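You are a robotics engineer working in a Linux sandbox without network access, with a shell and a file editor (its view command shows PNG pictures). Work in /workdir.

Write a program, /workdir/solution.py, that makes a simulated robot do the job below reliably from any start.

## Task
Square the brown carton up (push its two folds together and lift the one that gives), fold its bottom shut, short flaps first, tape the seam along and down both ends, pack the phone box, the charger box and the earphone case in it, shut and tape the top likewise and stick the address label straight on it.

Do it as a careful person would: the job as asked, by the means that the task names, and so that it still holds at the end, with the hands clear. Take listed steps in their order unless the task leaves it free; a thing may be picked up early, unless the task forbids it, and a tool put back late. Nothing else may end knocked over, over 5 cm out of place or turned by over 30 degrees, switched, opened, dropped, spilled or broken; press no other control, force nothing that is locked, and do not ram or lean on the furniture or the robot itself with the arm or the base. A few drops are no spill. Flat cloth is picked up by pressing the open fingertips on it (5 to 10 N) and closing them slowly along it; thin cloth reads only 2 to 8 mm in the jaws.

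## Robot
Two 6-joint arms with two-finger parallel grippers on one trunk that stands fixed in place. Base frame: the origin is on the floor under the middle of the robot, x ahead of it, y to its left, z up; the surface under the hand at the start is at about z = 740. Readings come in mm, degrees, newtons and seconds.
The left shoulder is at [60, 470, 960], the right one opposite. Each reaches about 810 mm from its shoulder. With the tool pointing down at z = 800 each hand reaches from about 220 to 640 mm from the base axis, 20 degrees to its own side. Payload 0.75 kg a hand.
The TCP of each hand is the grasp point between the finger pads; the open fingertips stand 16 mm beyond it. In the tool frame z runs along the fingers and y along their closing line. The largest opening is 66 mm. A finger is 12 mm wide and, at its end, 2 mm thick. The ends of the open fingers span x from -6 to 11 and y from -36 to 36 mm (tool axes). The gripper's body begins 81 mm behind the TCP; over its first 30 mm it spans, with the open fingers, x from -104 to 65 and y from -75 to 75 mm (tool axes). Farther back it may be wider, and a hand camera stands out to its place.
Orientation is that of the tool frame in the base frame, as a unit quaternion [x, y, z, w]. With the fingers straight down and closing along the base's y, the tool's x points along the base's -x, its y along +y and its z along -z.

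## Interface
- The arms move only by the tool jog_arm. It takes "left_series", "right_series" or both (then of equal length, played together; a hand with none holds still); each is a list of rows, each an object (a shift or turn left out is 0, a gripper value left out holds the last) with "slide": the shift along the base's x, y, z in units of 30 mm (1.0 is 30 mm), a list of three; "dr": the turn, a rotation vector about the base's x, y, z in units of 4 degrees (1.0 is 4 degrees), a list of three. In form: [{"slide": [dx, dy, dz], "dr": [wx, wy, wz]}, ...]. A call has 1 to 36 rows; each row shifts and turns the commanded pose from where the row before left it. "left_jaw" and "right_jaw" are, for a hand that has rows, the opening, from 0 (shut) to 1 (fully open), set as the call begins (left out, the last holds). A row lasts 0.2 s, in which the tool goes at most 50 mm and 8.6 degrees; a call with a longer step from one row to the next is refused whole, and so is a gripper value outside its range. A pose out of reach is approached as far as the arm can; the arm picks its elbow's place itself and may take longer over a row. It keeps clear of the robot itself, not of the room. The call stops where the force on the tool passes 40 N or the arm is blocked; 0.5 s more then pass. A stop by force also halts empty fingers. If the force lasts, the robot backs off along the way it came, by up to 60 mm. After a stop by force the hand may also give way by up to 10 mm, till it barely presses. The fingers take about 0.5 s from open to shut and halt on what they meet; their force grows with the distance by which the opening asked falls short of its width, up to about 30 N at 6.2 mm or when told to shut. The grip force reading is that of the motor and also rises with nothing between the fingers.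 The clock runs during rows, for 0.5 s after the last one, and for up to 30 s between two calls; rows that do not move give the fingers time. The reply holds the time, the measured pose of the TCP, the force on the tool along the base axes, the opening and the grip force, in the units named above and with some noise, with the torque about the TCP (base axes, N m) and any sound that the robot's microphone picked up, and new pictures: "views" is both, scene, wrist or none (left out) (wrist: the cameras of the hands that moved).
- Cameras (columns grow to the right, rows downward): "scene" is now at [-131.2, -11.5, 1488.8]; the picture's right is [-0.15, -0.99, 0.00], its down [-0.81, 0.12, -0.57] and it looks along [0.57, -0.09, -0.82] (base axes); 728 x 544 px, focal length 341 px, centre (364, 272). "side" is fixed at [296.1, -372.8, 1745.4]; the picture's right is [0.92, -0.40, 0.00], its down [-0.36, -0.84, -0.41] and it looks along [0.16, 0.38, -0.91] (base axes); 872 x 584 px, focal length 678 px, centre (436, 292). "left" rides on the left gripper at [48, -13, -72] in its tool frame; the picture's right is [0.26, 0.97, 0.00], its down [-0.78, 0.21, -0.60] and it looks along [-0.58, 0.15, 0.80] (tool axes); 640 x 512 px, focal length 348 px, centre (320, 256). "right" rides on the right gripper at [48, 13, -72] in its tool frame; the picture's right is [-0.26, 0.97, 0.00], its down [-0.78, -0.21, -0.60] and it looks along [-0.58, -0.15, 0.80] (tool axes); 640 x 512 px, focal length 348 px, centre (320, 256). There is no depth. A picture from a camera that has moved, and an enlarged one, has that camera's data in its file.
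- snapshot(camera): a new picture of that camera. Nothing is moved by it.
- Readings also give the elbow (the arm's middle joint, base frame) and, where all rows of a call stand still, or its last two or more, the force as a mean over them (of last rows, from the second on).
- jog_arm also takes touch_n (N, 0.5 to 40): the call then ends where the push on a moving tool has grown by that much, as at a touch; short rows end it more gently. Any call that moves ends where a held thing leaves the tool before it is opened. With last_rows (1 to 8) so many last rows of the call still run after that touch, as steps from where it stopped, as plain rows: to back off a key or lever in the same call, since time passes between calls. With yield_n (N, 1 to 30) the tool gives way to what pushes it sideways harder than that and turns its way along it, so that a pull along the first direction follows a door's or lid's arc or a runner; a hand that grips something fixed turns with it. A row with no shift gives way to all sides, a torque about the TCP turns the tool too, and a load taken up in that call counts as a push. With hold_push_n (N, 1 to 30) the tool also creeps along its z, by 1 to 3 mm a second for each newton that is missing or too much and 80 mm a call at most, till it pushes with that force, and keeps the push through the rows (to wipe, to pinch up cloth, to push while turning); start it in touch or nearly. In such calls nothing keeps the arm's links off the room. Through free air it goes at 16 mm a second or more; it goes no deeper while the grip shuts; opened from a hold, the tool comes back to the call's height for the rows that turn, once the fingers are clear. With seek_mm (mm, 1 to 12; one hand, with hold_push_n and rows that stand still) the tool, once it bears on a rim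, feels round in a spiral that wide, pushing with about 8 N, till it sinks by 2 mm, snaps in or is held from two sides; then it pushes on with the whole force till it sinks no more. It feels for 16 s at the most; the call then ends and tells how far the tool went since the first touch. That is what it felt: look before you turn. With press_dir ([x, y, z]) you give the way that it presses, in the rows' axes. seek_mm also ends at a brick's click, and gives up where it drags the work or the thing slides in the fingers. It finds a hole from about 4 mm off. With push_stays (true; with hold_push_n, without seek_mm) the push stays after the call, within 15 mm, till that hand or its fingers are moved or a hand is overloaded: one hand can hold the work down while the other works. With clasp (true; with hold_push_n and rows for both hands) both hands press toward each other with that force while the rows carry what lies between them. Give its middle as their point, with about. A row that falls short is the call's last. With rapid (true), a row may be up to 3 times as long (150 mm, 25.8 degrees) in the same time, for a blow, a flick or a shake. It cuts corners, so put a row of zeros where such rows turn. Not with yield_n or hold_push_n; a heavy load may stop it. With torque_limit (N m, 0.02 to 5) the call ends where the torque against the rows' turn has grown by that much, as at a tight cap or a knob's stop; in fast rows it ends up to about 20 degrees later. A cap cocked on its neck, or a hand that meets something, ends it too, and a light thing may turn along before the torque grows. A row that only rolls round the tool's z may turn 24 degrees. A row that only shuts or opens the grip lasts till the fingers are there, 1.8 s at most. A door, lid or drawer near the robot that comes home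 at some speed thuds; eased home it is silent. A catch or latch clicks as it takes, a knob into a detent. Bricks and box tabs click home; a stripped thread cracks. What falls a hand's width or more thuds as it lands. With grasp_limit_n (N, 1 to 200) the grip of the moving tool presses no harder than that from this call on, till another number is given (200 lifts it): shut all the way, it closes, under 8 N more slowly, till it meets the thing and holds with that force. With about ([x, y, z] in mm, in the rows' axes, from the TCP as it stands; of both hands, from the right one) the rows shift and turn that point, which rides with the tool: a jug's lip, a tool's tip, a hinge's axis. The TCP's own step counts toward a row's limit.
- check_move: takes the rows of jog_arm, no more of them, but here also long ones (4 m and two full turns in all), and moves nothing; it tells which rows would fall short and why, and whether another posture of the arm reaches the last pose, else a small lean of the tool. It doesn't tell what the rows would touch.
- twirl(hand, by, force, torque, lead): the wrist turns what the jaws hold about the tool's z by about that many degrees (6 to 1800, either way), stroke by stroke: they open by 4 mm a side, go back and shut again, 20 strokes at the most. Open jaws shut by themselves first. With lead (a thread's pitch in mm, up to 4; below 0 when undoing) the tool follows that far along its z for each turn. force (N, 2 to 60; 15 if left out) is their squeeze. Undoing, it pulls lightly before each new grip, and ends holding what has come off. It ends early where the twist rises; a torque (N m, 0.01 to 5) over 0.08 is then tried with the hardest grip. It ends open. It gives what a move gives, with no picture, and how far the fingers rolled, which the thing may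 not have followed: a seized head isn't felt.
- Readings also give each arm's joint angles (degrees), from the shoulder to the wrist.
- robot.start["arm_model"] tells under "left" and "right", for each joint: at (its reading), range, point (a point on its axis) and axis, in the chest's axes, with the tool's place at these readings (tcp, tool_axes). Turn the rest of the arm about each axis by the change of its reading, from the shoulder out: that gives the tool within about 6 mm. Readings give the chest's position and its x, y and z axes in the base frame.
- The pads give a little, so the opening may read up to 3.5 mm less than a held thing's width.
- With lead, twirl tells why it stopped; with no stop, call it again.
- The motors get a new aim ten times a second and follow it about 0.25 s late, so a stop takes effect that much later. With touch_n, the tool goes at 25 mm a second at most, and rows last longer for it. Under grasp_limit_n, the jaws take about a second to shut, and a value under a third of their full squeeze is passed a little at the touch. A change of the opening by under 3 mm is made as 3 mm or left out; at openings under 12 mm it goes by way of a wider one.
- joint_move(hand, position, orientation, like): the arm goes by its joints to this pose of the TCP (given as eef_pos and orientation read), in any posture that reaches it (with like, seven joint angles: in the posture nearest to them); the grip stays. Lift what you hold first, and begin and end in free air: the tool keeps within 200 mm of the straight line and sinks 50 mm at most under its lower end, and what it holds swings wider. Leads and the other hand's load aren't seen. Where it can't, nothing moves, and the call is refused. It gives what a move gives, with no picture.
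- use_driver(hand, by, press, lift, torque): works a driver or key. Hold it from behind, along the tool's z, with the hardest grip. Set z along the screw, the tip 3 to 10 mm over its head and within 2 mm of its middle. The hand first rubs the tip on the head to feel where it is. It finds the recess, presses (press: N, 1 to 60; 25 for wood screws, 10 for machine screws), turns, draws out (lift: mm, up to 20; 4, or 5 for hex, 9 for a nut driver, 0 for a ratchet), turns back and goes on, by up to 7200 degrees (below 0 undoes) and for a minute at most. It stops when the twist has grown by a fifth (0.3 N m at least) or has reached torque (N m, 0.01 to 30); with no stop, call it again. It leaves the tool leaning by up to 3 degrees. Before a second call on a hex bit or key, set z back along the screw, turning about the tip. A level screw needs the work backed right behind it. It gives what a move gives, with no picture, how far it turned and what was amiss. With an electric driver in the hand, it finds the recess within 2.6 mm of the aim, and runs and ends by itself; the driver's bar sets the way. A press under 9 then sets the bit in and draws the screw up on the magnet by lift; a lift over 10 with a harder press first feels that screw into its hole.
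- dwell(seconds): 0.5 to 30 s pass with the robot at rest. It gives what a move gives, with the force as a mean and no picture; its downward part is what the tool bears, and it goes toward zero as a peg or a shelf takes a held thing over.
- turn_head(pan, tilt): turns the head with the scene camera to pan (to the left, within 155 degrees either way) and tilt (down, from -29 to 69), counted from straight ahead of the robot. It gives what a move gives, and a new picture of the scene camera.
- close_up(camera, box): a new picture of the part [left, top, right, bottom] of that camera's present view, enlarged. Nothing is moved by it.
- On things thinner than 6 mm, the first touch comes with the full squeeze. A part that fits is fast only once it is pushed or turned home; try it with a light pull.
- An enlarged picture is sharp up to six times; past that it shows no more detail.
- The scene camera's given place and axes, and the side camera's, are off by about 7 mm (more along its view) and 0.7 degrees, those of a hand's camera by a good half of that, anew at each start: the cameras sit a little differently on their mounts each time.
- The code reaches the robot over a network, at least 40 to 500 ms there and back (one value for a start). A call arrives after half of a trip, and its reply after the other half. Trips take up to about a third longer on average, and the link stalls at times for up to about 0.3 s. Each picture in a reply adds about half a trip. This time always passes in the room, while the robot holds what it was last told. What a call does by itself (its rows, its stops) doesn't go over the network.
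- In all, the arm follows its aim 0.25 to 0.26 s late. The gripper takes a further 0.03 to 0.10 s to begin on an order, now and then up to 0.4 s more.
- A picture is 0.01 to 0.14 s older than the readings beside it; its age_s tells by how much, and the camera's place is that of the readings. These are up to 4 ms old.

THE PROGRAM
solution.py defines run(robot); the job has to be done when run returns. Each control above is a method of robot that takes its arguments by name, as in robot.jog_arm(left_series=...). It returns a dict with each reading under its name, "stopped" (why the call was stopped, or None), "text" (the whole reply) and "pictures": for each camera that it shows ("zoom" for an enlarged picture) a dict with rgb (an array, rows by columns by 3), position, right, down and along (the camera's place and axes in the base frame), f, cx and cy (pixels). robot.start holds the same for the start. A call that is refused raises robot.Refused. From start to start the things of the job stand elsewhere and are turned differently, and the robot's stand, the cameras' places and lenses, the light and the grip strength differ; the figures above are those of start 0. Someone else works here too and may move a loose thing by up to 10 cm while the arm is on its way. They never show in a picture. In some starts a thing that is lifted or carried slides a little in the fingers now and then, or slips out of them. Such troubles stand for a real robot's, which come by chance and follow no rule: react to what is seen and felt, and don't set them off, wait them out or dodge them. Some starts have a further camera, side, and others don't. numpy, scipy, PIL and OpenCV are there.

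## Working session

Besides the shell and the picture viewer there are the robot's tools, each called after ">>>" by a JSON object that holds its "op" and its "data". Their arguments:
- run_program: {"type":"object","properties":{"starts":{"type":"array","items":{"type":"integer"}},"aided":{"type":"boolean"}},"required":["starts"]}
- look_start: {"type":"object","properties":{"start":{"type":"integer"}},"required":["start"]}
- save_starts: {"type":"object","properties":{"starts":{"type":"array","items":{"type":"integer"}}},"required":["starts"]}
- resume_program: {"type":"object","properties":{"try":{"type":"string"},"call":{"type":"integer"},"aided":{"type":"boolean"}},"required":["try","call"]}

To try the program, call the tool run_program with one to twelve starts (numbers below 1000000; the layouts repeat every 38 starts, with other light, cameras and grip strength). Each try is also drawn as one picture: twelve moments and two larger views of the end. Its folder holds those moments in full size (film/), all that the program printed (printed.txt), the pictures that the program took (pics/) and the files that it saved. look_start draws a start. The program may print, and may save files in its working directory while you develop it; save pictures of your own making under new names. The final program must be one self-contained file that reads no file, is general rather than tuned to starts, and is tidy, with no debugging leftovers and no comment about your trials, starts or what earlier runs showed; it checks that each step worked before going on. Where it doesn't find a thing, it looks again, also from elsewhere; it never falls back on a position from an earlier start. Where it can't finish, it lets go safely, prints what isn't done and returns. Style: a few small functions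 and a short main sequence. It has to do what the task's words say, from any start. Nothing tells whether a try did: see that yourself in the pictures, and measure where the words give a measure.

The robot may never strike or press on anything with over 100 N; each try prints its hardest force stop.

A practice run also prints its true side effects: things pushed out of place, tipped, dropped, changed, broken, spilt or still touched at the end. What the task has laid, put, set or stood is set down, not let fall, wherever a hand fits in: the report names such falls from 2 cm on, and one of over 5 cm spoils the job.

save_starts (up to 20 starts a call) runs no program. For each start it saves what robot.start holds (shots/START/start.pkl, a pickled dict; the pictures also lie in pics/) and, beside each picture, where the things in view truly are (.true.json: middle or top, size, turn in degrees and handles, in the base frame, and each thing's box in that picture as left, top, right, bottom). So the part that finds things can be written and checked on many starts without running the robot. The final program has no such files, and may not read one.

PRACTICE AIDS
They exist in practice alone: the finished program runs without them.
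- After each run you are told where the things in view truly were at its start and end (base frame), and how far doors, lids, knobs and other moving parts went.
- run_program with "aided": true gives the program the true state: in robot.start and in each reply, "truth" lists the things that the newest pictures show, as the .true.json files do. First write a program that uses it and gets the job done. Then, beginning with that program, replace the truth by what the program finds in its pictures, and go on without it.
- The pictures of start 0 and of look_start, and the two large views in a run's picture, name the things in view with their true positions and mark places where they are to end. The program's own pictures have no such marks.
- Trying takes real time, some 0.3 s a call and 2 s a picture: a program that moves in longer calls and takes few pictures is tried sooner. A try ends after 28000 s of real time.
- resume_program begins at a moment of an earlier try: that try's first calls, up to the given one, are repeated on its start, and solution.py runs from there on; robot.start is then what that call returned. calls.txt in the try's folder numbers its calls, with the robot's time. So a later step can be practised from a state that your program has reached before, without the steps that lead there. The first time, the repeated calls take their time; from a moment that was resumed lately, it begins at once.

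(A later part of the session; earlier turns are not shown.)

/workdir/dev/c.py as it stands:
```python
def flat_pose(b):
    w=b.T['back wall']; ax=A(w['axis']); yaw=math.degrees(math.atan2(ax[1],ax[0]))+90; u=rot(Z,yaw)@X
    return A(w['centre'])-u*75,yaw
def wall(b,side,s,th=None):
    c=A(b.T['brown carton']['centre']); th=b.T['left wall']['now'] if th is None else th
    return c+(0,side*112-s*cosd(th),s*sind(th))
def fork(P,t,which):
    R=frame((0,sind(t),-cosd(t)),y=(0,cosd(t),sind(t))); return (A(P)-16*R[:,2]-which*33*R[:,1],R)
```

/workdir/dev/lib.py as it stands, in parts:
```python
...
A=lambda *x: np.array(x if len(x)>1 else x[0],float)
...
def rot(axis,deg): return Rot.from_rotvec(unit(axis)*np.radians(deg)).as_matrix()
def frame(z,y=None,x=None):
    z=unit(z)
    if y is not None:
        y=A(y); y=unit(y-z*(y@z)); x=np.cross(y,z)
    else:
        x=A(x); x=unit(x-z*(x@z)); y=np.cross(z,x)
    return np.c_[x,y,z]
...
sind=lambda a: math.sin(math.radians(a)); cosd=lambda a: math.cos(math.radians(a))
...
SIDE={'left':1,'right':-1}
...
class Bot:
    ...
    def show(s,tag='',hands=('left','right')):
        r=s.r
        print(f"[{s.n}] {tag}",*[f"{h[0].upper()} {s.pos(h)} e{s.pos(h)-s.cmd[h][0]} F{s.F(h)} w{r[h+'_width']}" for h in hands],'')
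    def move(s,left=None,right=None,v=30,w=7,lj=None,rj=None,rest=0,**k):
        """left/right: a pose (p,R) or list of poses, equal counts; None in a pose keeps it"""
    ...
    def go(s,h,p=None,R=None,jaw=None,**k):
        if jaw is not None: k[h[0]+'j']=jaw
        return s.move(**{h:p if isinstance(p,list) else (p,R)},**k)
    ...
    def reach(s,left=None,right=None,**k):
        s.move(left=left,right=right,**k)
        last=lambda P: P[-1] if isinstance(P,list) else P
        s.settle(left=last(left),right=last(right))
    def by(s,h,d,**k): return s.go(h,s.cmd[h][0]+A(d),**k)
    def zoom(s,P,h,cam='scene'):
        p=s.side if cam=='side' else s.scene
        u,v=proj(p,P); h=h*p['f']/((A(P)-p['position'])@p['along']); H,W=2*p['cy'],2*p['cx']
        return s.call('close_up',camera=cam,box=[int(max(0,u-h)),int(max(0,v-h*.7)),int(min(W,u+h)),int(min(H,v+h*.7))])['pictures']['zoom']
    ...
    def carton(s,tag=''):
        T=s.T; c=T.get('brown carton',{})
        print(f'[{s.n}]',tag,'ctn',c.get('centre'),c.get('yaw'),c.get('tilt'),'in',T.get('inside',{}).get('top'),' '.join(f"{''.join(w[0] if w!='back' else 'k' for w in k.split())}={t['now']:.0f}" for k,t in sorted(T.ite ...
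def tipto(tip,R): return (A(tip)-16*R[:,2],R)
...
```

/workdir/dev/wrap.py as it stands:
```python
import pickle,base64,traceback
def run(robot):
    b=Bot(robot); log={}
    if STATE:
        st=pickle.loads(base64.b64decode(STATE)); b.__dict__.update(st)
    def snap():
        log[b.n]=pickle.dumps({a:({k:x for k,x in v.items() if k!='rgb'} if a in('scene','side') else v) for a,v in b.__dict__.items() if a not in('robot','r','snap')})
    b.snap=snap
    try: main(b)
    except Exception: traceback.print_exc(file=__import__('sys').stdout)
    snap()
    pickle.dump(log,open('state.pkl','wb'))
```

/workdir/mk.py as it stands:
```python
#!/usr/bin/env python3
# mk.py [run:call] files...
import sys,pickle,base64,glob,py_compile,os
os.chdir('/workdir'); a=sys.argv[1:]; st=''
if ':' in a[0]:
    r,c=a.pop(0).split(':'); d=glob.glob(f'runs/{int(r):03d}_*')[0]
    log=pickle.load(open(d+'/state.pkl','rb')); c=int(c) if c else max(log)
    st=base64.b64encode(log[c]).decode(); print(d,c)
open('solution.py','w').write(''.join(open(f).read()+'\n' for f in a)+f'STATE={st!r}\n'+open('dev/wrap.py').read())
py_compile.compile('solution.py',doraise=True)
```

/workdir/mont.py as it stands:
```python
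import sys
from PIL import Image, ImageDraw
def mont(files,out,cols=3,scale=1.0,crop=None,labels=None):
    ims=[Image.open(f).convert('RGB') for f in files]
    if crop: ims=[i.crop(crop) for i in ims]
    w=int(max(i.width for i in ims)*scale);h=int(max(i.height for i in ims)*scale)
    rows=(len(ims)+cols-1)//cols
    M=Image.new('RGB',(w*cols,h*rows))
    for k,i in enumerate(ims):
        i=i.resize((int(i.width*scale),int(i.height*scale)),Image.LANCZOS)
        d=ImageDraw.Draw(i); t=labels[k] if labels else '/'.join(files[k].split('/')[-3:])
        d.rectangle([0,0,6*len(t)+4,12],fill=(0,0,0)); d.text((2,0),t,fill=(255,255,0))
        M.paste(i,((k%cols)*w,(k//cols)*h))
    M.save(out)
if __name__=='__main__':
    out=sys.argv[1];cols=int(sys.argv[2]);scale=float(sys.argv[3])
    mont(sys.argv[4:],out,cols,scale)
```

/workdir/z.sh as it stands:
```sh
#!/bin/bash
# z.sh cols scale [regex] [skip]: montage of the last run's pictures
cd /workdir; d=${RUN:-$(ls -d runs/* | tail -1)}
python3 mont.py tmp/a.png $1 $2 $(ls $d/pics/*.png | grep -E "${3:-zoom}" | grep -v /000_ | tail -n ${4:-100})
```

>>> {"op": "resume_program", "data": {"try": "027_start25", "call": 34, "aided": true}}

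```text
start 25: the program ran to its end; ended at 82 s after 10 calls; force stops 0; side effects: none; picture: runs/028_start25/film.png
truly, at the start (base frame, mm): brown carton middle [430.0, -145.0, 742.0], turned -90.0 degrees; phone box middle [320.0, 80.0, 757.0], turned -88.0 degrees; brown carton inside top [388.0, -145.0, 818.0], turned -90.0 degrees; charger box middle [396.0, 152.0, 757.0], turned 4.0 degrees; earphone case middle [604.0, -40.0, 752.0], turned -114.0 degrees; address label middle [585.0, 80.0, 815.0], turned -90.0 degrees; brown carton back wall middle [430.0, -295.0, 751.0], turned to 178.0 degrees (shut 90.0, open 0.0); brown carton back top flap middle [516.0, -295.0, 751.0], turned to 0.0 degrees (shut 90.0, open 0.0); brown carton back bottom flap middle [344.0, -295.0, 751.0], turned to 0.0 degrees (shut 90.0, open 0.0); brown carton front top flap middle [516.0, -145.0, 742.0], turned to 0.0 degrees (shut 90.0, open 0.0); brown carton left wall middle [430.0, -110.0, 748.0], turned to 2.0 degrees (shut 90.0, open 0.0); brown carton left top flap middle [512.0, -110.0, 748.0], turned to 0.0 degrees (shut 90.0, open 0.0); brown carton front bottom flap middle [344.0, -145.0, 742.0], turned to 0.0 degrees (shut 90.0, open 0.0); brown carton left bottom flap middle [348.0, -110.0, 748.0], turned to 0.0 degrees (shut 90.0, open 0.0); blue tape gun middle [464.0, -543.0, 769.0], turned 5.0 degrees; yellow test lead middle [325.0, 336.0, 743.0]
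truly, at the end (base frame, mm): brown carton middle [341.0, -145.0, 864.0], turned -88.0 degrees; phone box middle [306.0, 128.0, 757.0], turned -88.0 degrees; brown carton inside top [418.0, -142.0, 906.0], turned -88.0 degrees; charger box middle [396.0, 152.0, 757.0], turned 4.0 degrees; earphone case middle [604.0, -40.0, 752.0], turned -114.0 degrees; address label middle [585.0, 80.0, 815.0], turned -90.0 degrees; brown carton back bottom flap middle [494.0, -190.0, 950.0], turned to -10.0 degrees (shut 90.0, open 0.0); brown carton right bottom flap middle [418.0, -279.0, 946.0], turned to -0.0 degrees (shut 90.0, open 0.0); brown carton back wall middle [488.0, -191.0, 864.0], turned to 110.3 degrees (shut 90.0, open 0.0); brown carton front bottom flap middle [341.0, -145.0, 950.0], turned to 0.1 degrees (shut 90.0, open 0.0); brown carton right wall middle [419.0, -280.0, 864.0], turned to 69.7 degrees (shut 90.0, open 0.0); brown carton left bottom flap middle [411.0, -56.0, 946.0], turned to 0.0 degrees (shut 90.0, open 0.0); brown carton left wall middle [411.0, -56.0, 864.0], turned to 69.7 degrees (shut 90.0, open 0.0); brown carton back top flap middle [487.0, -191.0, 778.0], turned to 0.8 degrees (shut 90.0, open 0.0); brown carton right top flap middle [418.0, -279.0, 782.0], turned to -0.0 degrees (shut 90.0, open 0.0); brown carton front top flap middle [342.0, -145.0, 778.0], turned to 0.9 degrees (shut 90.0, open 0.0)
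truly, parts that move: brown carton back wall turns from 90 (shut) to 0 (open) degrees: 178 at the start, 100.4 to 178 on the way, 110.3 at the end; brown carton back top flap turns from 90 (shut) to 0 (open) degrees: 0 at the start, 0 to 0.8 on the way, 0.8 at the end; brown carton back bottom flap turns from 90 (shut) to 0 (open) degrees: 0 at the start, -30.5 to 0 on the way, -10 at the end; brown carton front top flap turns from 90 (shut) to 0 (open) degrees: 0 at the start, 0 to 3.9 on the way, 0.9 at the end; brown carton left wall turns from 90 (shut) to 0 (open) degrees: 2 at the start, 2 to 79.6 on the way, 69.7 at the end; brown carton left top flap turns from 90 (shut) to 0 (open) degrees: 0 at the start, 0 to 0 on the way, 0 at the end; brown carton front bottom flap turns from 90 (shut) to 0 (open) degrees: 0 at the start, 0 to 0.1 on the way, 0.1 at the end; brown carton left bottom flap turns from 90 (shut) to 0 (open) degrees: 0 at the start, 0 to 0 on the way, 0 at the end
[35]  ctn [394.0, -103.0, 858.0] -87.0 70 in [452.0, -100.0, 924.0] kbf=-12 kw=129 ftf=2 lw=51 rw=51
[37]  ctn [335.0, -145.0, 894.0] -87.0 88 in [411.0, -144.0, 938.0] kbf=-14 kw=110 ftf=1 lw=70 rw=70
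[39]  ctn [341.0, -145.0, 864.0] -88.0 90 in [418.0, -142.0, 906.0] kbf=-4 ktf=1 kw=110 ftf=1 lw=70 rw=70
[39]  L [ 330.6  202.7 1052. ] e[0.6 2.7 2. ] F[-1.1  2.4 -0.3] w52.8 R [ 491.5 -216.6  960.4] e[1.5 3.4 5.4] F[ 8.2  5.8 11.4] w2.4 
[41] open ctn [341.0, -145.0, 864.0] -88.0 90 in [418.0, -142.0, 906.0] kbf=-10 ktf=1 kw=110 ftf=1 lw=70 rw=70
[42] free ctn [341.0, -145.0, 864.0] -88.0 90 in [418.0, -142.0, 906.0] kbf=-10 ktf=1 kw=110 ftf=1 lw=70 rw=70
back wall [488.0, -191.0, 864.0] [490.0, -301.0, 864.0] [0.0, 0.0, 1.0]
back top flap [487.0, -191.0, 778.0] [488.0, -191.0, 816.0] [-0.04, 1.0, 0.0]
back bottom flap [494.0, -190.0, 950.0] [488.0, -191.0, 912.0] [0.04, -1.0, 0.0]
front top flap [342.0, -145.0, 778.0] [341.0, -145.0, 816.0] [0.04, -1.0, 0.0]
left wall [411.0, -56.0, 864.0] [481.0, -81.0, 864.0] [0.0, 0.0, 1.0]
left top flap [480.0, 9.0, 805.0] [442.0, 9.0, 808.0] [-0.04, 0.55, -0.83]
front bottom flap [341.0, -145.0, 950.0] [341.0, -145.0, 912.0] [-0.04, 1.0, 0.0]
left bottom flap [411.0, -56.0, 946.0] [411.0, -56.0, 908.0] [0.95, -0.31, 0.0]
right wall [419.0, -280.0, 864.0] [348.0, -255.0, 864.0] [0.0, 0.0, 1.0]
right bottom flap [418.0, -279.0, 946.0] [418.0, -279.0, 908.0] [-0.95, 0.31, 0.0]
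right top flap [418.0, -279.0, 782.0] [418.0, -279.0, 820.0] [0.95, -0.31, 0.0]
```

```bash
cd /workdir && ./z.sh 5 0.45 zoom 5
```

```text
(no output)
```

View /workdir/tmp/a.png

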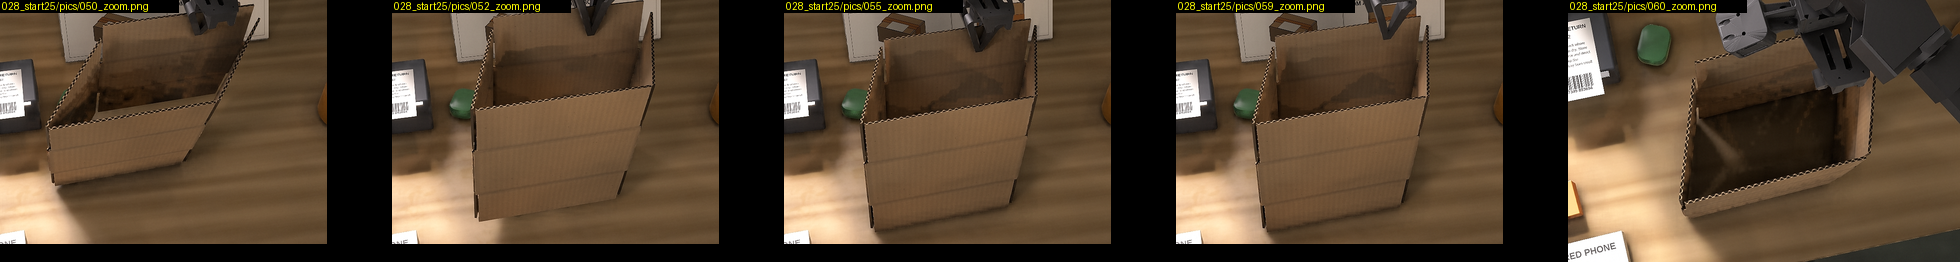

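```bash
cd /workdir
cat > dev/e13.py <<'E'
def main(b):
    V=A(420,-170,900)
    RL=frame((0,-1,-0.8),x=(0,-1,1)); 
    hinge=A(b.T['left wall']['pivot']); u=rot(Z,b.T['brown carton']['yaw'])@X; v=np.cross(Z,u)
    P=lambda a,o=0,z=890:tipto(A(*hinge[:2],z)-(v*sind(a)+u*cosd(a))*100-(u*sind(a)-v*cosd(a))*(6+o),RL)
    b.move(left=[(P(70,60,1000)[0],RL),P(70,40)],lj=0); b.carton()
    b.go('left',[P(a) for a in range(70,116,5)],v=10); b.carton('115'); b.show(); b.zoom(V,250)
    b.go('left',[P(a) for a in range(115,69,-5)],v=10); b.carton('back')
    b.go('left',[P(a) for a in range(70,126,5)],v=10); b.carton('125'); b.show()
    b.go('left',[P(a) for a in range(125,69,-5)],v=10); b.carton('back')
    b.by('right',(0,0,0),jaw=1,rest=3); b.carton('open')
    b.by('right',(-20,0,80),v=15); b.carton('free'); b.zoom(V,250)
    c=A(b.T['inside']['top']); c[2]=908; u=rot(Z,b.T['brown carton']['yaw'])@X
    def Q(h,a,o=0,r=58):
        s=SIDE[h]; R=frame(s*u-Z*(0.8+a/200),x=s*u+Z); n=s*u
        return tipto(c-n*110+(Z*cosd(a)+n*sind(a))*r+(Z*sind(a)-n*cosd(a))*(6+o),R)
    b.move(left=[Q('left',0,50,60),Q('left',0,50,60),Q('left',0,20)],right=[((460,-330,1080),None),Q('right',0,50,110),Q('right',0,20)],lj=0,rj=0)
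    for top in (90,115):
        b.move(**{h:[Q(h,a) for a in range(0,top+1,5)] for h in SIDE},v=15); b.carton(str(top)); b.show(); b.zoom(V,250)
        b.move(**{h:[Q(h,a) for a in range(top,-1,-15)] for h in SIDE},v=25); b.carton('rel')
    b.zoom(V,250);b.zoom(V,250,'side')
E
./mk.py 28:39 dev/lib.py dev/c.py dev/e13.py
```

```text
runs/028_start25 39
```

>>> {"op": "resume_program", "data": {"try": "028_start25", "call": 39, "aided": true}}

```text
start 25: the program ran to its end; ended at 107 s after 10 calls; force stops 0; side effects: none; picture: runs/029_start25/film.png
truly, at the start (base frame, mm): brown carton middle [430.0, -145.0, 742.0], turned -90.0 degrees; phone box middle [320.0, 80.0, 757.0], turned -88.0 degrees; brown carton inside top [388.0, -145.0, 818.0], turned -90.0 degrees; charger box middle [396.0, 152.0, 757.0], turned 4.0 degrees; earphone case middle [604.0, -40.0, 752.0], turned -114.0 degrees; address label middle [585.0, 80.0, 815.0], turned -90.0 degrees; brown carton back wall middle [430.0, -295.0, 751.0], turned to 178.0 degrees (shut 90.0, open 0.0); brown carton back top flap middle [516.0, -295.0, 751.0], turned to 0.0 degrees (shut 90.0, open 0.0); brown carton back bottom flap middle [344.0, -295.0, 751.0], turned to 0.0 degrees (shut 90.0, open 0.0); brown carton front top flap middle [516.0, -145.0, 742.0], turned to 0.0 degrees (shut 90.0, open 0.0); brown carton left wall middle [430.0, -110.0, 748.0], turned to 2.0 degrees (shut 90.0, open 0.0); brown carton left top flap middle [512.0, -110.0, 748.0], turned to 0.0 degrees (shut 90.0, open 0.0); brown carton front bottom flap middle [344.0, -145.0, 742.0], turned to 0.0 degrees (shut 90.0, open 0.0); brown carton left bottom flap middle [348.0, -110.0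, 748.0], turned to 0.0 degrees (shut 90.0, open 0.0); blue tape gun middle [464.0, -543.0, 769.0], turned 5.0 degrees; yellow test lead middle [325.0, 336.0, 743.0]
truly, at the end (base frame, mm): brown carton middle [347.0, -251.0, 864.0], turned -76.0 degrees; phone box middle [306.0, 128.0, 757.0], turned -88.0 degrees; brown carton inside top [422.0, -233.0, 906.0], turned -76.0 degrees; charger box middle [396.0, 152.0, 757.0], turned 4.0 degrees; earphone case middle [604.0, -40.0, 752.0], turned -114.0 degrees; address label middle [585.0, 80.0, 815.0], turned -90.0 degrees; brown carton left bottom flap middle [396.0, -128.0, 946.0], turned to 0.0 degrees (shut 90.0, open 0.0); brown carton right bottom flap middle [450.0, -345.0, 946.0], turned to -0.0 degrees (shut 90.0, open 0.0); brown carton left wall middle [396.0, -128.0, 864.0], turned to 87.0 degrees (shut 90.0, open 0.0); brown carton right wall middle [450.0, -345.0, 864.0], turned to 87.0 degrees (shut 90.0, open 0.0); brown carton back bottom flap middle [505.0, -220.0, 950.0], turned to -9.9 degrees (shut 90.0, open 0.0); brown carton front bottom flap middle [348.0, -251.0, 950.0], turned to 0.1 degrees (shut 90.0, open 0.0); brown carton left top flap middle [396.0, -128.0, 782.0], turned to -0.2 degrees (shut 90.0, open 0.0); brown carton back wall middle [498.0, -222.0, 864.0], turned to 93.0 degrees (shut 90.0, open 0.0); brown carton right top flap middle [450.0, -345.0, 782.0], turned to -0.0 degrees (shut 90.0, open 0.0); brown carton front top flap middle [348.0, -251.0, 778.0], turned to 0.7 degrees (shut 90.0, open 0.0)
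truly, parts that move: brown carton back wall turns from 90 (shut) to 0 (open) degrees: 178 at the start, 57 to 178 on the way, 93 at the end; brown carton back top flap turns from 90 (shut) to 0 (open) degrees: 0 at the start, 0 to 0.9 on the way, 0.9 at the end; brown carton back bottom flap turns from 90 (shut) to 0 (open) degrees: 0 at the start, -14.9 to 0 on the way, -9.9 at the end; brown carton front top flap turns from 90 (shut) to 0 (open) degrees: 0 at the start, 0 to 2.1 on the way, 0.7 at the end; brown carton left wall turns from 90 (shut) to 0 (open) degrees: 2 at the start, 2 to 123 on the way, 87 at the end; brown carton left top flap turns from 90 (shut) to 0 (open) degrees: 0 at the start, -0.2 to 0 on the way, -0.2 at the end; brown carton front bottom flap turns from 90 (shut) to 0 (open) degrees: 0 at the start, 0 to 0.1 on the way, 0.1 at the end; brown carton left bottom flap turns from 90 (shut) to 0 (open) degrees: 0 at the start, 0 to 0 on the way, 0 at the end
[40]  ctn [341.0, -145.0, 864.0] -88.0 90 in [418.0, -142.0, 906.0] kbf=-4 ktf=1 kw=110 ftf=1 lw=70 rw=70
[41] 115 ctn [349.0, -256.0, 864.0] -88.0 90 in [425.0, -253.0, 906.0] kbf=-4 ktf=1 kw=67 ftf=1 lw=113 rw=113
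[41]  L [ 388.7 -103.6  895.4] e[-0.5  5.  -4.6] F[-8.6 11.5  1.2] w0.0 R [ 491.1 -216.7  960.3] e[1.1 3.3 5.3] F[4.9 4.5 9.1] w2.4 
[43] back ctn [349.0, -256.0, 864.0] -88.0 90 in [426.0, -253.0, 906.0] kbf=-4 ktf=1 kw=67 ftf=1 lw=113 rw=113
[44] 125 ctn [362.0, -278.0, 864.0] -88.0 90 in [438.0, -275.0, 906.0] kbf=-4 ktf=1 kw=57 ftf=1 lw=123 rw=123
[44]  L [ 397.4 -118.8  893.8] e[-0.1  5.1 -6.2] F[-9.4 13.7  0.9] w0.0 R [ 490.9 -216.7  960.3] e[0.9 3.3 5.3] F[3.9 2.5 7.5] w2.4 
[45] back ctn [361.0, -278.0, 864.0] -88.0 90 in [438.0, -274.0, 906.0] kbf=-4 ktf=1 kw=57 ftf=1 lw=123 rw=123
[46] open ctn [348.0, -252.0, 864.0] -77.0 90 in [422.0, -235.0, 906.0] kbf=-10 ktf=1 kw=88 ftf=1 lw=92 rw=92
[47] free ctn [347.0, -251.0, 864.0] -76.0 90 in [422.0, -233.0, 906.0] kbf=-10 ktf=1 kw=93 ftf=1 lw=87 rw=87
UNREACH left reach [ 404.2 -161.7  954. ] -1
Traceback (most recent call last):
  File "solution.py", line 184, in run
    try: main(b)
         ~~~~^^^
  File "solution.py", line 171, in main
    b.move(**{h:[Q(h,a) for a in range(0,top+1,5)] for h in SIDE},v=15); b.carton(str(top)); b.show(); b.zoom(V,250)
    ~~~~~~^^^^^^^^^^^^^^^^^^^^^^^^^^^^^^^^^^^^^^^^^^^^^^^^^^^^^^^^^^^^^
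  File "solution.py", line 91, in move
    if bad: print('UNREACH',h,bad); assert k.pop('anyway',0)
                                           ~~~~~^^^^^^^^^^^^
AssertionError
```

```bash
cd /workdir && ./z.sh 6 0.4 zoom 6
```

```text
(no output)
```

View /workdir/tmp/a.png

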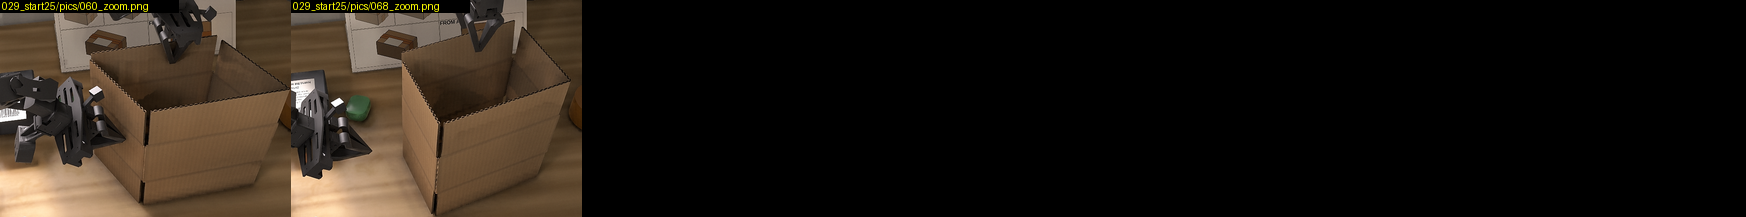

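```bash
cd /workdir && cat > dev/e13.py <<'E'
def main(b):
    V=A(420,-130,900)
    b.move(left=(b.cmd['left'][0]+(0,130,60),None),right=(b.cmd['right'][0]+(0,0,20),None)); b.carton()
    b.by('right',(0,100,0),v=15); b.by('right',(0,0,-18),v=6); b.carton()
    b.by('right',(0,0,0),jaw=1,rest=3); b.carton('open')
    b.by('right',(-30,-30,80),v=15); b.carton('free')
    c=A(b.T['inside']['top']); c[2]=908; u=rot(Z,b.T['brown carton']['yaw'])@X
    def Q(h,a,o=0,r=58):
        s=SIDE[h]; R=frame(s*u-Z*(0.8+a/300),x=s*u+Z); n=s*u
        return tipto(c-n*110+(Z*cosd(a)+n*sind(a))*r+(Z*sind(a)-n*cosd(a))*(6+o),R)
    b.move(left=[Q('left',0,50,60),Q('left',0,50,60),Q('left',0,20)],right=[((460,-330,1080),None),Q('right',0,50,110),Q('right',0,20)],lj=0,rj=0)
    for top in (90,115,130):
        b.move(**{h:[Q(h,a) for a in range(0,top+1,5)] for h in SIDE},v=15); b.carton(str(top)); b.show(); b.zoom(V,250)
        b.move(**{h:[Q(h,a) for a in range(top,-1,-15)] for h in SIDE},v=25); b.carton('rel')
    b.zoom(V,250);b.zoom(V,250,'side')
E
./mk.py 29:45 dev/lib.py dev/c.py dev/e13.py
```

```text
runs/029_start25 45
```

>>> {"op": "resume_program", "data": {"try": "029_start25", "call": 45, "aided": true}}

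```text
start 25: the program ran to its end; ended at 140 s after 17 calls; force stops 0; side effects: post carton is still touched; post carton front bottom is still touched; picture: runs/030_start25/film.png
truly, at the start (base frame, mm): brown carton middle [430.0, -145.0, 742.0], turned -90.0 degrees; phone box middle [320.0, 80.0, 757.0], turned -88.0 degrees; brown carton inside top [388.0, -145.0, 818.0], turned -90.0 degrees; charger box middle [396.0, 152.0, 757.0], turned 4.0 degrees; earphone case middle [604.0, -40.0, 752.0], turned -114.0 degrees; address label middle [585.0, 80.0, 815.0], turned -90.0 degrees; brown carton back wall middle [430.0, -295.0, 751.0], turned to 178.0 degrees (shut 90.0, open 0.0); brown carton back top flap middle [516.0, -295.0, 751.0], turned to 0.0 degrees (shut 90.0, open 0.0); brown carton back bottom flap middle [344.0, -295.0, 751.0], turned to 0.0 degrees (shut 90.0, open 0.0); brown carton front top flap middle [516.0, -145.0, 742.0], turned to 0.0 degrees (shut 90.0, open 0.0); brown carton left wall middle [430.0, -110.0, 748.0], turned to 2.0 degrees (shut 90.0, open 0.0); brown carton left top flap middle [512.0, -110.0, 748.0], turned to 0.0 degrees (shut 90.0, open 0.0); brown carton front bottom flap middle [344.0, -145.0, 742.0], turned to 0.0 degrees (shut 90.0, open 0.0); brown carton left bottom flap middle [348.0, -110.0, 748.0], turned to 0.0 degrees (shut 90.0, open 0.0); blue tape gun middle [464.0, -543.0, 769.0], turned 5.0 degrees; yellow test lead middle [325.0, 336.0, 743.0]
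truly, at the end (base frame, mm): brown carton middle [335.0, -183.0, 888.0], turned -15.0 degrees; phone box middle [306.0, 128.0, 757.0], turned -88.0 degrees; brown carton inside top [345.0, -107.0, 929.0], turned -15.0 degrees; charger box middle [396.0, 152.0, 757.0], turned 4.0 degrees; earphone case middle [604.0, -40.0, 752.0], turned -114.0 degrees; address label middle [585.0, 80.0, 815.0], turned -90.0 degrees; brown carton back bottom flap middle [410.0, -52.0, 989.0], turned to -12.0 degrees (shut 90.0, open 0.0); brown carton right bottom flap middle [465.0, -148.0, 1005.0], turned to 1.4 degrees (shut 90.0, open 0.0); brown carton back wall middle [430.0, -64.0, 906.0], turned to 114.5 degrees (shut 90.0, open 0.0); brown carton right wall middle [486.0, -153.0, 926.0], turned to 65.5 degrees (shut 90.0, open 0.0); brown carton front bottom flap middle [313.0, -180.0, 971.0], turned to -1.2 degrees (shut 90.0, open 0.0); brown carton back top flap middle [452.0, -69.0, 823.0], turned to 1.2 degrees (shut 90.0, open 0.0); brown carton right top flap middle [508.0, -158.0, 846.0], turned to -1.4 degrees (shut 90.0, open 0.0); brown carton left bottom flap middle [258.0, -90.0, 947.0], turned to 0.8 degrees (shut 90.0, open 0.0); brown carton front top flap middle [357.0, -189.0, 804.0], turned to -0.9 degrees (shut 90.0, open 0.0); brown carton left wall middle [279.0, -94.0, 868.0], turned to 65.5 degrees (shut 90.0, open 0.0)
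truly, parts that move: brown carton back wall turns from 90 (shut) to 0 (open) degrees: 178 at the start, 57 to 178 on the way, 114.5 at the end; brown carton back top flap turns from 90 (shut) to 0 (open) degrees: 0 at the start, -3 to 6.2 on the way, 1.2 at the end; brown carton back bottom flap turns from 90 (shut) to 0 (open) degrees: 0 at the start, -13.9 to 0 on the way, -12 at the end; brown carton front top flap turns from 90 (shut) to 0 (open) degrees: 0 at the start, -3.8 to 1.4 on the way, -0.9 at the end; brown carton left wall turns from 90 (shut) to 0 (open) degrees: 2 at the start, 2 to 123 on the way, 65.5 at the end; brown carton left top flap turns from 90 (shut) to 0 (open) degrees: 0 at the start, -0.2 to 0 on the way, -0.2 at the end; brown carton front bottom flap turns from 90 (shut) to 0 (open) degrees: 0 at the start, -4.2 to 0.1 on the way, -1.2 at the end; brown carton left bottom flap turns from 90 (shut) to 0 (open) degrees: 0 at the start, 0 to 4.2 on the way, 0.8 at the end
[46]  ctn [338.0, -213.0, 864.0] -87.0 85 in [411.0, -208.0, 912.0] kbf=-8 ktf=1 kw=86 ftf=1 lw=94 rw=94
[48]  ctn [337.0, -111.0, 864.0] -87.0 90 in [414.0, -107.0, 906.0] kbf=-3 ktf=1 kw=88 ftf=1 lw=92 rw=92
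[49] open ctn [337.0, -111.0, 864.0] -87.0 90 in [414.0, -107.0, 906.0] kbf=-10 ktf=1 kw=88 ftf=1 lw=92 rw=92
[50] free ctn [338.0, -110.0, 864.0] -87.0 90 in [414.0, -106.0, 906.0] kbf=-10 ktf=1 kw=92 ftf=1 lw=88 rw=88
[52] 90 ctn [344.0, -87.0, 864.0] -42.0 90 in [395.0, -30.0, 906.0] kbf=-12 ktf=1 kw=155 fbf=-2 ftf=-3 lbf=2 lw=25 rbf=5 rw=25
[52]  L [411.1 -41.1 936.3] e[ 0.4  2.2 10.5] F[-7.3 11.9  9. ] w0.0 R [ 425.7 -173.6  938. ] e[ 8.4 -4.9 12.2] F[-3.  -5.   8.5] w0.0 
[54] rel ctn [339.0, -126.0, 864.0] -41.0 90 in [389.0, -68.0, 906.0] kbf=-12 kw=126 fbf=-1 ftf=-3 lbf=1 lw=54 rbf=1 rw=54
[55] 115 ctn [347.0, -86.0, 864.0] -41.0 90 in [397.0, -28.0, 906.0] kbf=-14 ktf=-3 kw=159 fbf=-3 ftf=-3 lbf=4 lw=21 rbf=9 rw=21
[55]  L [411.2 -46.4 928.9] e[ 0.6 -5.5 27.8] F[-5.7  6.7 17.7] w0.0 R [ 430.8 -170.6  924.2] e[13.4  0.5 23.1] F[ 1.  -4.9 20.1] w0.0 
[57] rel ctn [343.0, -135.0, 909.0] -42.0 89 in [392.0, -78.0, 953.0] kbf=-14 ktf=-1 kw=121 fbf=-4 ftf=-3 lbf=2 lw=59 rbf=1 rw=59
[58] 130 ctn [334.0, -84.0, 864.0] -36.0 90 in [379.0, -22.0, 906.0] kbf=-12 ktf=6 kw=157 ftf=-4 lbf=1 lw=23 rbf=5 rw=23
[58]  L [409.4 -33.4 888.3] e[-0.8  0.9  0.6] F[ 1.8 -0.7  3.3] w0.0 R [ 422.3 -162.1  922.6] e[ 4.5 15.6 34.9] F[-1.7 -0.2 28.5] w0.0 
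[60] rel ctn [336.0, -161.0, 897.0] -27.0 87 in [364.0, -92.0, 943.0] kbf=-12 ktf=1 kw=119 fbf=-1 ftf=-1 lbf=1 lw=61 rbf=1 rtf=-2 rw=61
```

```bash
cd /workdir && ./z.sh 5 0.45 zoom 5
```

```text
(no output)
```

View /workdir/tmp/a.png

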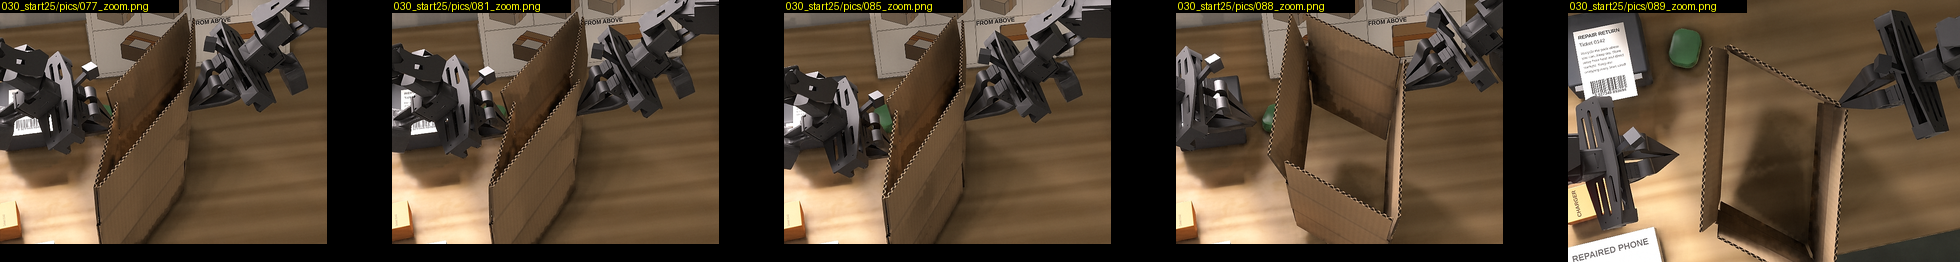

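```bash
cd /workdir && cat > dev/e13.py <<'E'
def main(b):
    V=A(420,-130,900)
    c=A(b.T['inside']['top']); c[2]=908; u=rot(Z,b.T['brown carton']['yaw'])@X
    def Q(h,a,o=0,r=60):
        s=SIDE[h]; R=frame(s*u-Z*(0.8+a/300),x=s*u+Z); n=s*u
        return tipto(c-n*110+(Z*cosd(a)+n*sind(a))*r+(Z*sind(a)-n*cosd(a))*(6+o),R)
    b.move(left=[Q('left',0,50,60),Q('left',0,50,60),Q('left',0,20)],right=[((460,-330,1080),None),Q('right',0,50,110),Q('right',0,20)],lj=1,rj=1)
    b.move(**{h:[Q(h,a) for a in range(0,31,5)] for h in SIDE},v=15); b.carton('30'); b.show()
    b.move(**{h:[Q(h,a) for a in range(35,61,5)] for h in SIDE},v=15); b.carton('60'); b.show()
    for s,top in ((65,90),(30,115),(30,135)):
        b.move(**{h:[Q(h,a) for a in range(s,top+1,5)] for h in SIDE},v=15); b.carton(str(top)); b.show(); b.zoom(V,250)
        b.move(**{h:[Q(h,a) for a in range(top,24,-15)] for h in SIDE},v=25); b.carton('rel')
    b.zoom(V,250);b.zoom(V,250,'side')
E
./mk.py 30:50 dev/lib.py dev/c.py dev/e13.py
```

```text
runs/030_start25 50
```

>>> {"op": "resume_program", "data": {"try": "030_start25", "call": 50, "aided": true}}

```text
start 25: the program ran to its end; ended at 135 s after 10 calls; force stops 1, the hardest at 40 N; side effects: post carton left bottom is still touched; post carton right bottom is still touched; picture: runs/031_start25/film.png
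truly, at the start (base frame, mm): brown carton middle [430.0, -145.0, 742.0], turned -90.0 degrees; phone box middle [320.0, 80.0, 757.0], turned -88.0 degrees; brown carton inside top [388.0, -145.0, 818.0], turned -90.0 degrees; charger box middle [396.0, 152.0, 757.0], turned 4.0 degrees; earphone case middle [604.0, -40.0, 752.0], turned -114.0 degrees; address label middle [585.0, 80.0, 815.0], turned -90.0 degrees; brown carton back wall middle [430.0, -295.0, 751.0], turned to 178.0 degrees (shut 90.0, open 0.0); brown carton back top flap middle [516.0, -295.0, 751.0], turned to 0.0 degrees (shut 90.0, open 0.0); brown carton back bottom flap middle [344.0, -295.0, 751.0], turned to 0.0 degrees (shut 90.0, open 0.0); brown carton front top flap middle [516.0, -145.0, 742.0], turned to 0.0 degrees (shut 90.0, open 0.0); brown carton left wall middle [430.0, -110.0, 748.0], turned to 2.0 degrees (shut 90.0, open 0.0); brown carton left top flap middle [512.0, -110.0, 748.0], turned to 0.0 degrees (shut 90.0, open 0.0); brown carton front bottom flap middle [344.0, -145.0, 742.0], turned to 0.0 degrees (shut 90.0, open 0.0); brown carton left bottom flap middle [348.0, -110.0, 748.0], turned to 0.0 degrees (shut 90.0, open 0.0); blue tape gun middle [464.0, -543.0, 769.0], turned 5.0 degrees; yellow test lead middle [325.0, 336.0, 743.0]
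truly, at the end (base frame, mm): brown carton middle [337.0, -112.0, 864.0], turned -82.0 degrees; phone box middle [306.0, 128.0, 757.0], turned -88.0 degrees; brown carton inside top [413.0, -102.0, 906.0], turned -82.0 degrees; charger box middle [396.0, 152.0, 757.0], turned 4.0 degrees; earphone case middle [604.0, -40.0, 752.0], turned -114.0 degrees; address label middle [585.0, 80.0, 815.0], turned -90.0 degrees; brown carton left bottom flap middle [401.0, -26.0, 888.0], turned to 121.5 degrees (shut 90.0, open 0.0); brown carton right bottom flap middle [425.0, -178.0, 910.0], turned to 87.5 degrees (shut 90.0, open 0.0); brown carton left wall middle [398.0, 6.0, 864.0], turned to 87.4 degrees (shut 90.0, open 0.0); brown carton right wall middle [428.0, -216.0, 864.0], turned to 87.4 degrees (shut 90.0, open 0.0); brown carton back bottom flap middle [496.0, -97.0, 950.0], turned to -10.0 degrees (shut 90.0, open 0.0); brown carton back wall middle [490.0, -98.0, 864.0], turned to 92.6 degrees (shut 90.0, open 0.0); brown carton front bottom flap middle [338.0, -112.0, 950.0], turned to 1.3 degrees (shut 90.0, open 0.0); brown carton left top flap middle [398.0, 6.0, 782.0], turned to -0.2 degrees (shut 90.0, open 0.0); brown carton front top flap middle [336.0, -112.0, 778.0], turned to -0.7 degrees (shut 90.0, open 0.0); brown carton right top flap middle [428.0, -216.0, 782.0], turned to -0.0 degrees (shut 90.0, open 0.0)
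truly, parts that move: brown carton back wall turns from 90 (shut) to 0 (open) degrees: 178 at the start, 57.2 to 178 on the way, 92.6 at the end; brown carton back top flap turns from 90 (shut) to 0 (open) degrees: 0 at the start, 0 to 0.8 on the way, 0.6 at the end; brown carton back bottom flap turns from 90 (shut) to 0 (open) degrees: 0 at the start, -10 to 0 on the way, -10 at the end; brown carton front top flap turns from 90 (shut) to 0 (open) degrees: 0 at the start, -2.8 to 1.4 on the way, -0.7 at the end; brown carton left wall turns from 90 (shut) to 0 (open) degrees: 2 at the start, 2 to 122.8 on the way, 87.4 at the end; brown carton left top flap turns from 90 (shut) to 0 (open) degrees: 0 at the start, -0.2 to 0 on the way, -0.2 at the end; brown carton front bottom flap turns from 90 (shut) to 0 (open) degrees: 0 at the start, -1 to 1.3 on the way, 1.3 at the end; brown carton left bottom flap turns from 90 (shut) to 0 (open) degrees: 0 at the start, 0 to 121.5 on the way, 121.5 at the end
[52] 30 ctn [339.0, -113.0, 864.0] -83.0 90 in [415.0, -104.0, 906.0] kbf=-10 ktf=1 kw=93 ftf=1 lbf=25 lw=87 rbf=23 rw=87
[52]  L [418.8   0.1 972.2] e[ 9.9  9.1 -1.5] F[-6.4 11.2  1. ] w65.8 R [ 423.8 -210.2  977.6] e[ 4.7 -7.2  3.9] F[-5.4 -5.3  1.7] w66.1 
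[53] 60 ctn [338.0, -113.0, 864.0] -83.0 90 in [414.0, -104.0, 906.0] kbf=-10 ktf=0 kw=93 ftf=1 lbf=54 lw=87 rbf=51 rw=87
[53]  L [419.2 -24.1 955.4] e[9.  9.6 0.9] F[-8.2 11.8  2.3] w65.8 R [ 421.8 -183.5  959.1] e[ 4.  -5.2  4.6] F[-6.  -5.7  3.1] w66.1 
[54] 90 ctn [339.0, -115.0, 864.0] -83.0 90 in [415.0, -106.0, 906.0] kbf=-10 ktf=1 kw=93 fbf=-1 ftf=1 lbf=89 lw=87 rbf=82 rw=87
[54]  L [421.  -36.1 929.4] e[10.2  9.2  3.6] F[-7.  11.3  4.4] w65.8 R [ 422.  -169.8  931.9] e[ 4.8 -3.1  6.1] F[-1.3 -3.4  6.3] w66.1 
[56] rel ctn [333.0, -115.0, 864.0] -82.0 90 in [409.0, -105.0, 906.0] kbf=-10 kw=93 fbf=-1 ftf=1 lbf=47 lw=87 rbf=43 rw=87
[57] 115 ctn [340.0, -115.0, 864.0] -82.0 90 in [416.0, -105.0, 906.0] kbf=-10 kw=93 fbf=-1 ftf=-3 lbf=112 lw=87 rbf=87 rw=87
[57]  L [408.7 -44.8 906.1] e[-2.  -2.1  5.8] F[-2.3  1.9  4. ] w65.8 R [ 426.2 -168.4  925.5] e[ 8.9  0.9 25.2] F[-0.1 -7.6 24.3] w66.1 
[59] rel ctn [333.0, -116.0, 864.0] -83.0 90 in [409.0, -106.0, 906.0] kbf=-10 ktf=1 kw=90 fbf=-1 ftf=-3 lbf=60 lw=90 rbf=48 rw=90
STOP 60 stopped in row 22 (right hand): the force on the tool passed its limit at 40 N (the readin
[60]  L [407.3 -39.6 896.1] e[0. 0. 0.] F[-3.7  3.   0.8] w65.8 R [ 427.9 -167.7  925.4] e[0. 0. 0.] F[1.3 0.2 1.1] w65.8 
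[60]  ctn [337.0, -112.0, 864.0] -82.0 90 in [413.0, -102.0, 906.0] kbf=-10 ktf=1 kw=93 fbf=1 ftf=-1 lbf=122 lw=87 rbf=88 rw=87
Traceback (most recent call last):
  File "solution.py", line 176, in run
    try: main(b)
         ~~~~^^^
  File "solution.py", line 163, in main
    b.move(**{h:[Q(h,a) for a in range(s,top+1,5)] for h in SIDE},v=15); b.carton(str(top)); b.show(); b.zoom(V,250)
    ~~~~~~^^^^^^^^^^^^^^^^^^^^^^^^^^^^^^^^^^^^^^^^^^^^^^^^^^^^^^^^^^^^^
  File "solution.py", line 107, in move
    if 'touch_n' not in k and 'torque_limit' not in k: s.show(); s.carton(); raise RuntimeError('stop')
                                                                             ^^^^^^^^^^^^^^^^^^^^^^^^^^
RuntimeError: stop
```

```bash
cd /workdir && ./z.sh 5 0.45 zoom 5
```

```text
(no output)
```

View /workdir/tmp/a.png

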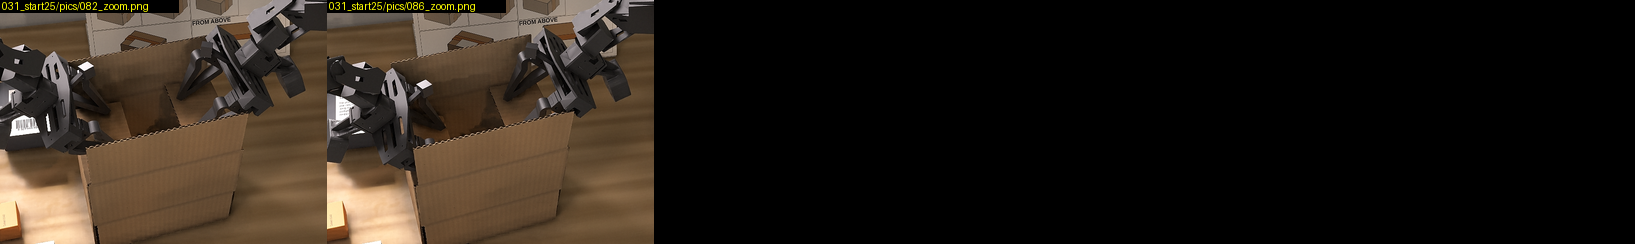

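```bash
cd /workdir
cat >> dev/c.py <<'E'
def box(b):
    """centre (z = flap hinge of the upper side), t (long axis, toward robot-left), w"""
    c=A(b.T['inside']['top']); t=rot(Z,b.T['brown carton']['yaw'])@X
    if t@A(-1,1,0)<0: t=-t
    c[2]=912 if c[2]>880 else 839.7
    return c,t,np.cross(Z,t)
E
cat > dev/e14.py <<'E'
def main(b):
    V=A(420,-130,900)
    c,t,w=box(b)
    R=frame(-Z+0.2*t,x=t); P=c-w*82-t*0+Z*48
    b.move(left=[(b.cmd['left'][0]+(0,80,60),None),((300,200,1050),None)],right=[(b.cmd['right'][0]+(0,-20,50),None),(P+Z*70-14*t,R)])
    b.reach(right=(P,R),v=15); b.by('right',(0,0,0),jaw=0,rest=3); b.carton('pinch')
    b.by('right',(0,0,30),v=10); G=rot(Z,135-math.degrees(math.atan2(t[1],t[0]))); c2=A(430,-110,912)
    b.go('right',c2+G@(P-c)+Z*30,G@R,v=15,w=5); b.by('right',(0,0,-30),v=6); b.carton('set')
    b.by('right',(0,0,0),jaw=1,rest=3); b.by('right',(0,-10,70),v=15); b.carton('free'); b.zoom(V,250)
    c,t,w=box(b)
    def Q(h,a,o=0,r=58):
        s=SIDE[h]; n=-s*w      # outward normal of that hand's flap: left takes the far-left one
        R=frame(-s*t*(1 if s>0 else .3)-Z-n*(0.2 if s>0 else 0.6),x=Z-s*t*.01) if s>0 else frame(-Z-n*0.7,x=Z-n)
        return tipto(c+n*75+(Z*cosd(a)-n*sind(a))*r+(Z*sind(a)+n*cosd(a))*(6+o),R)
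    b.move(left=[Q('left',0,50,120),Q('left',0,20)],right=[Q('right',0,50,120),Q('right',0,20)],lj=0,rj=1)
    for a0 in(0,30,60):
        b.move(**{h:[Q(h,a) for a in range(a0,a0+31,5)] for h in SIDE},v=15); b.carton(str(a0+30)); b.show(); b.zoom(V,250)
    b.move(**{h:[Q(h,a) for a in range(90,24,-15)] for h in SIDE},v=25); b.carton('rel')
    b.zoom(V,250);b.zoom(V,250,'side')
E
./mk.py 31:59 dev/lib.py dev/c.py dev/e14.py
```

```text
runs/031_start25 59
```

>>> {"op": "resume_program", "data": {"try": "031_start25", "call": 59, "aided": true}}

```text
start 25: the program ran to its end; ended at 142 s after 7 calls; force stops 0; side effects: post carton back bottom is still touched; picture: runs/032_start25/film.png
truly, at the start (base frame, mm): brown carton middle [430.0, -145.0, 742.0], turned -90.0 degrees; phone box middle [320.0, 80.0, 757.0], turned -88.0 degrees; brown carton inside top [388.0, -145.0, 818.0], turned -90.0 degrees; charger box middle [396.0, 152.0, 757.0], turned 4.0 degrees; earphone case middle [604.0, -40.0, 752.0], turned -114.0 degrees; address label middle [585.0, 80.0, 815.0], turned -90.0 degrees; brown carton back wall middle [430.0, -295.0, 751.0], turned to 178.0 degrees (shut 90.0, open 0.0); brown carton back top flap middle [516.0, -295.0, 751.0], turned to 0.0 degrees (shut 90.0, open 0.0); brown carton back bottom flap middle [344.0, -295.0, 751.0], turned to 0.0 degrees (shut 90.0, open 0.0); brown carton front top flap middle [516.0, -145.0, 742.0], turned to 0.0 degrees (shut 90.0, open 0.0); brown carton left wall middle [430.0, -110.0, 748.0], turned to 2.0 degrees (shut 90.0, open 0.0); brown carton left top flap middle [512.0, -110.0, 748.0], turned to 0.0 degrees (shut 90.0, open 0.0); brown carton front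 bottom flap middle [344.0, -145.0, 742.0], turned to 0.0 degrees (shut 90.0, open 0.0); brown carton left bottom flap middle [348.0, -110.0, 748.0], turned to 0.0 degrees (shut 90.0, open 0.0); blue tape gun middle [464.0, -543.0, 769.0], turned 5.0 degrees; yellow test lead middle [325.0, 336.0, 743.0]
truly, at the end (base frame, mm): brown carton middle [351.0, -113.0, 865.0], turned -80.0 degrees; phone box middle [306.0, 128.0, 757.0], turned -88.0 degrees; brown carton inside top [415.0, -102.0, 923.0], turned -80.0 degrees; charger box middle [396.0, 152.0, 757.0], turned 4.0 degrees; earphone case middle [604.0, -40.0, 752.0], turned -114.0 degrees; address label middle [585.0, 80.0, 815.0], turned -90.0 degrees; brown carton back bottom flap middle [489.0, -97.0, 985.0], turned to -13.9 degrees (shut 90.0, open 0.0); brown carton back wall middle [500.0, -95.0, 900.0], turned to 93.2 degrees (shut 90.0, open 0.0); brown carton right bottom flap middle [425.0, -189.0, 950.0], turned to 48.4 degrees (shut 90.0, open 0.0); brown carton left bottom flap middle [396.0, -29.0, 944.0], turned to 60.3 degrees (shut 90.0, open 0.0); brown carton right wall middle [445.0, -214.0, 882.0], turned to 86.8 degrees (shut 90.0, open 0.0); brown carton front bottom flap middle [331.0, -116.0, 949.0], turned to -0.6 degrees (shut 90.0, open 0.0); brown carton left wall middle [406.0, 6.0, 883.0], turned to 86.8 degrees (shut 90.0, open 0.0); brown carton back top flap middle [518.0, -92.0, 816.0], turned to 1.0 degrees (shut 90.0, open 0.0); brown carton right top flap middle [463.0, -211.0, 802.0], turned to -0.0 degrees (shut 90.0, open 0.0); brown carton left top flap middle [425.0, 9.0, 802.0], turned to -0.2 degrees (shut 90.0, open 0.0)
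truly, parts that move: brown carton back wall turns from 90 (shut) to 0 (open) degrees: 178 at the start, 90.5 to 178 on the way, 93.2 at the end; brown carton back top flap turns from 90 (shut) to 0 (open) degrees: 0 at the start, 0 to 1 on the way, 1 at the end; brown carton back bottom flap turns from 90 (shut) to 0 (open) degrees: 0 at the start, -13.9 to 0 on the way, -13.9 at the end; brown carton front top flap turns from 90 (shut) to 0 (open) degrees: 0 at the start, -2.8 to 1.4 on the way, -2.8 at the end; brown carton left wall turns from 90 (shut) to 0 (open) degrees: 2 at the start, 2 to 89.5 on the way, 86.8 at the end; brown carton left top flap turns from 90 (shut) to 0 (open) degrees: 0 at the start, -0.2 to 0 on the way, -0.2 at the end; brown carton front bottom flap turns from 90 (shut) to 0 (open) degrees: 0 at the start, -1 to 0.1 on the way, -0.6 at the end; brown carton left bottom flap turns from 90 (shut) to 0 (open) degrees: 0 at the start, 0 to 113.3 on the way, 60.3 at the end
[65] pinch ctn [336.0, -115.0, 864.0] -81.0 90 in [412.0, -103.0, 906.0] kbf=-3 ktf=1 kw=92 fbf=-1 ftf=-3 lbf=60 lw=88 rbf=48 rw=88
UNREACH right reach [490.  -81.6 989.2] -1
Traceback (most recent call last):
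  File "solution.py", line 188, in run
    try: main(b)
         ~~~~^^^
  File "solution.py", line 166, in main
    b.go('right',c2+G@(P-c)+Z*30,G@R,v=15,w=5); b.by('right',(0,0,-30),v=6); b.carton('set')
    ~~~~^^^^^^^^^^^^^^^^^^^^^^^^^^^^^^^^^^^^^^
  File "solution.py", line 112, in go
    return s.move(**{h:p if isinstance(p,list) else (p,R)},**k)
           ~~~~~~^^^^^^^^^^^^^^^^^^^^^^^^^^^^^^^^^^^^^^^^^^^^^^
  File "solution.py", line 91, in move
    if bad: print('UNREACH',h,bad); assert k.pop('anyway',0)
                                           ~~~~~^^^^^^^^^^^^
AssertionError
```

```bash
cd /workdir && ./z.sh 3 0.55 zoom 6
```

```text
ls: cannot access 'runs/032_start25/pics/*.png': No such file or directory
Traceback (most recent call last):
  File "/workdir/mont.py", line 17, in <module>
    mont(sys.argv[4:],out,cols,scale)
    ~~~~^^^^^^^^^^^^^^^^^^^^^^^^^^^^^
  File "/workdir/mont.py", line 6, in mont
    w=int(max(i.width for i in ims)*scale);h=int(max(i.height for i in ims)*scale)
          ~~~^^^^^^^^^^^^^^^^^^^^^^
ValueError: max() iterable argument is empty
```

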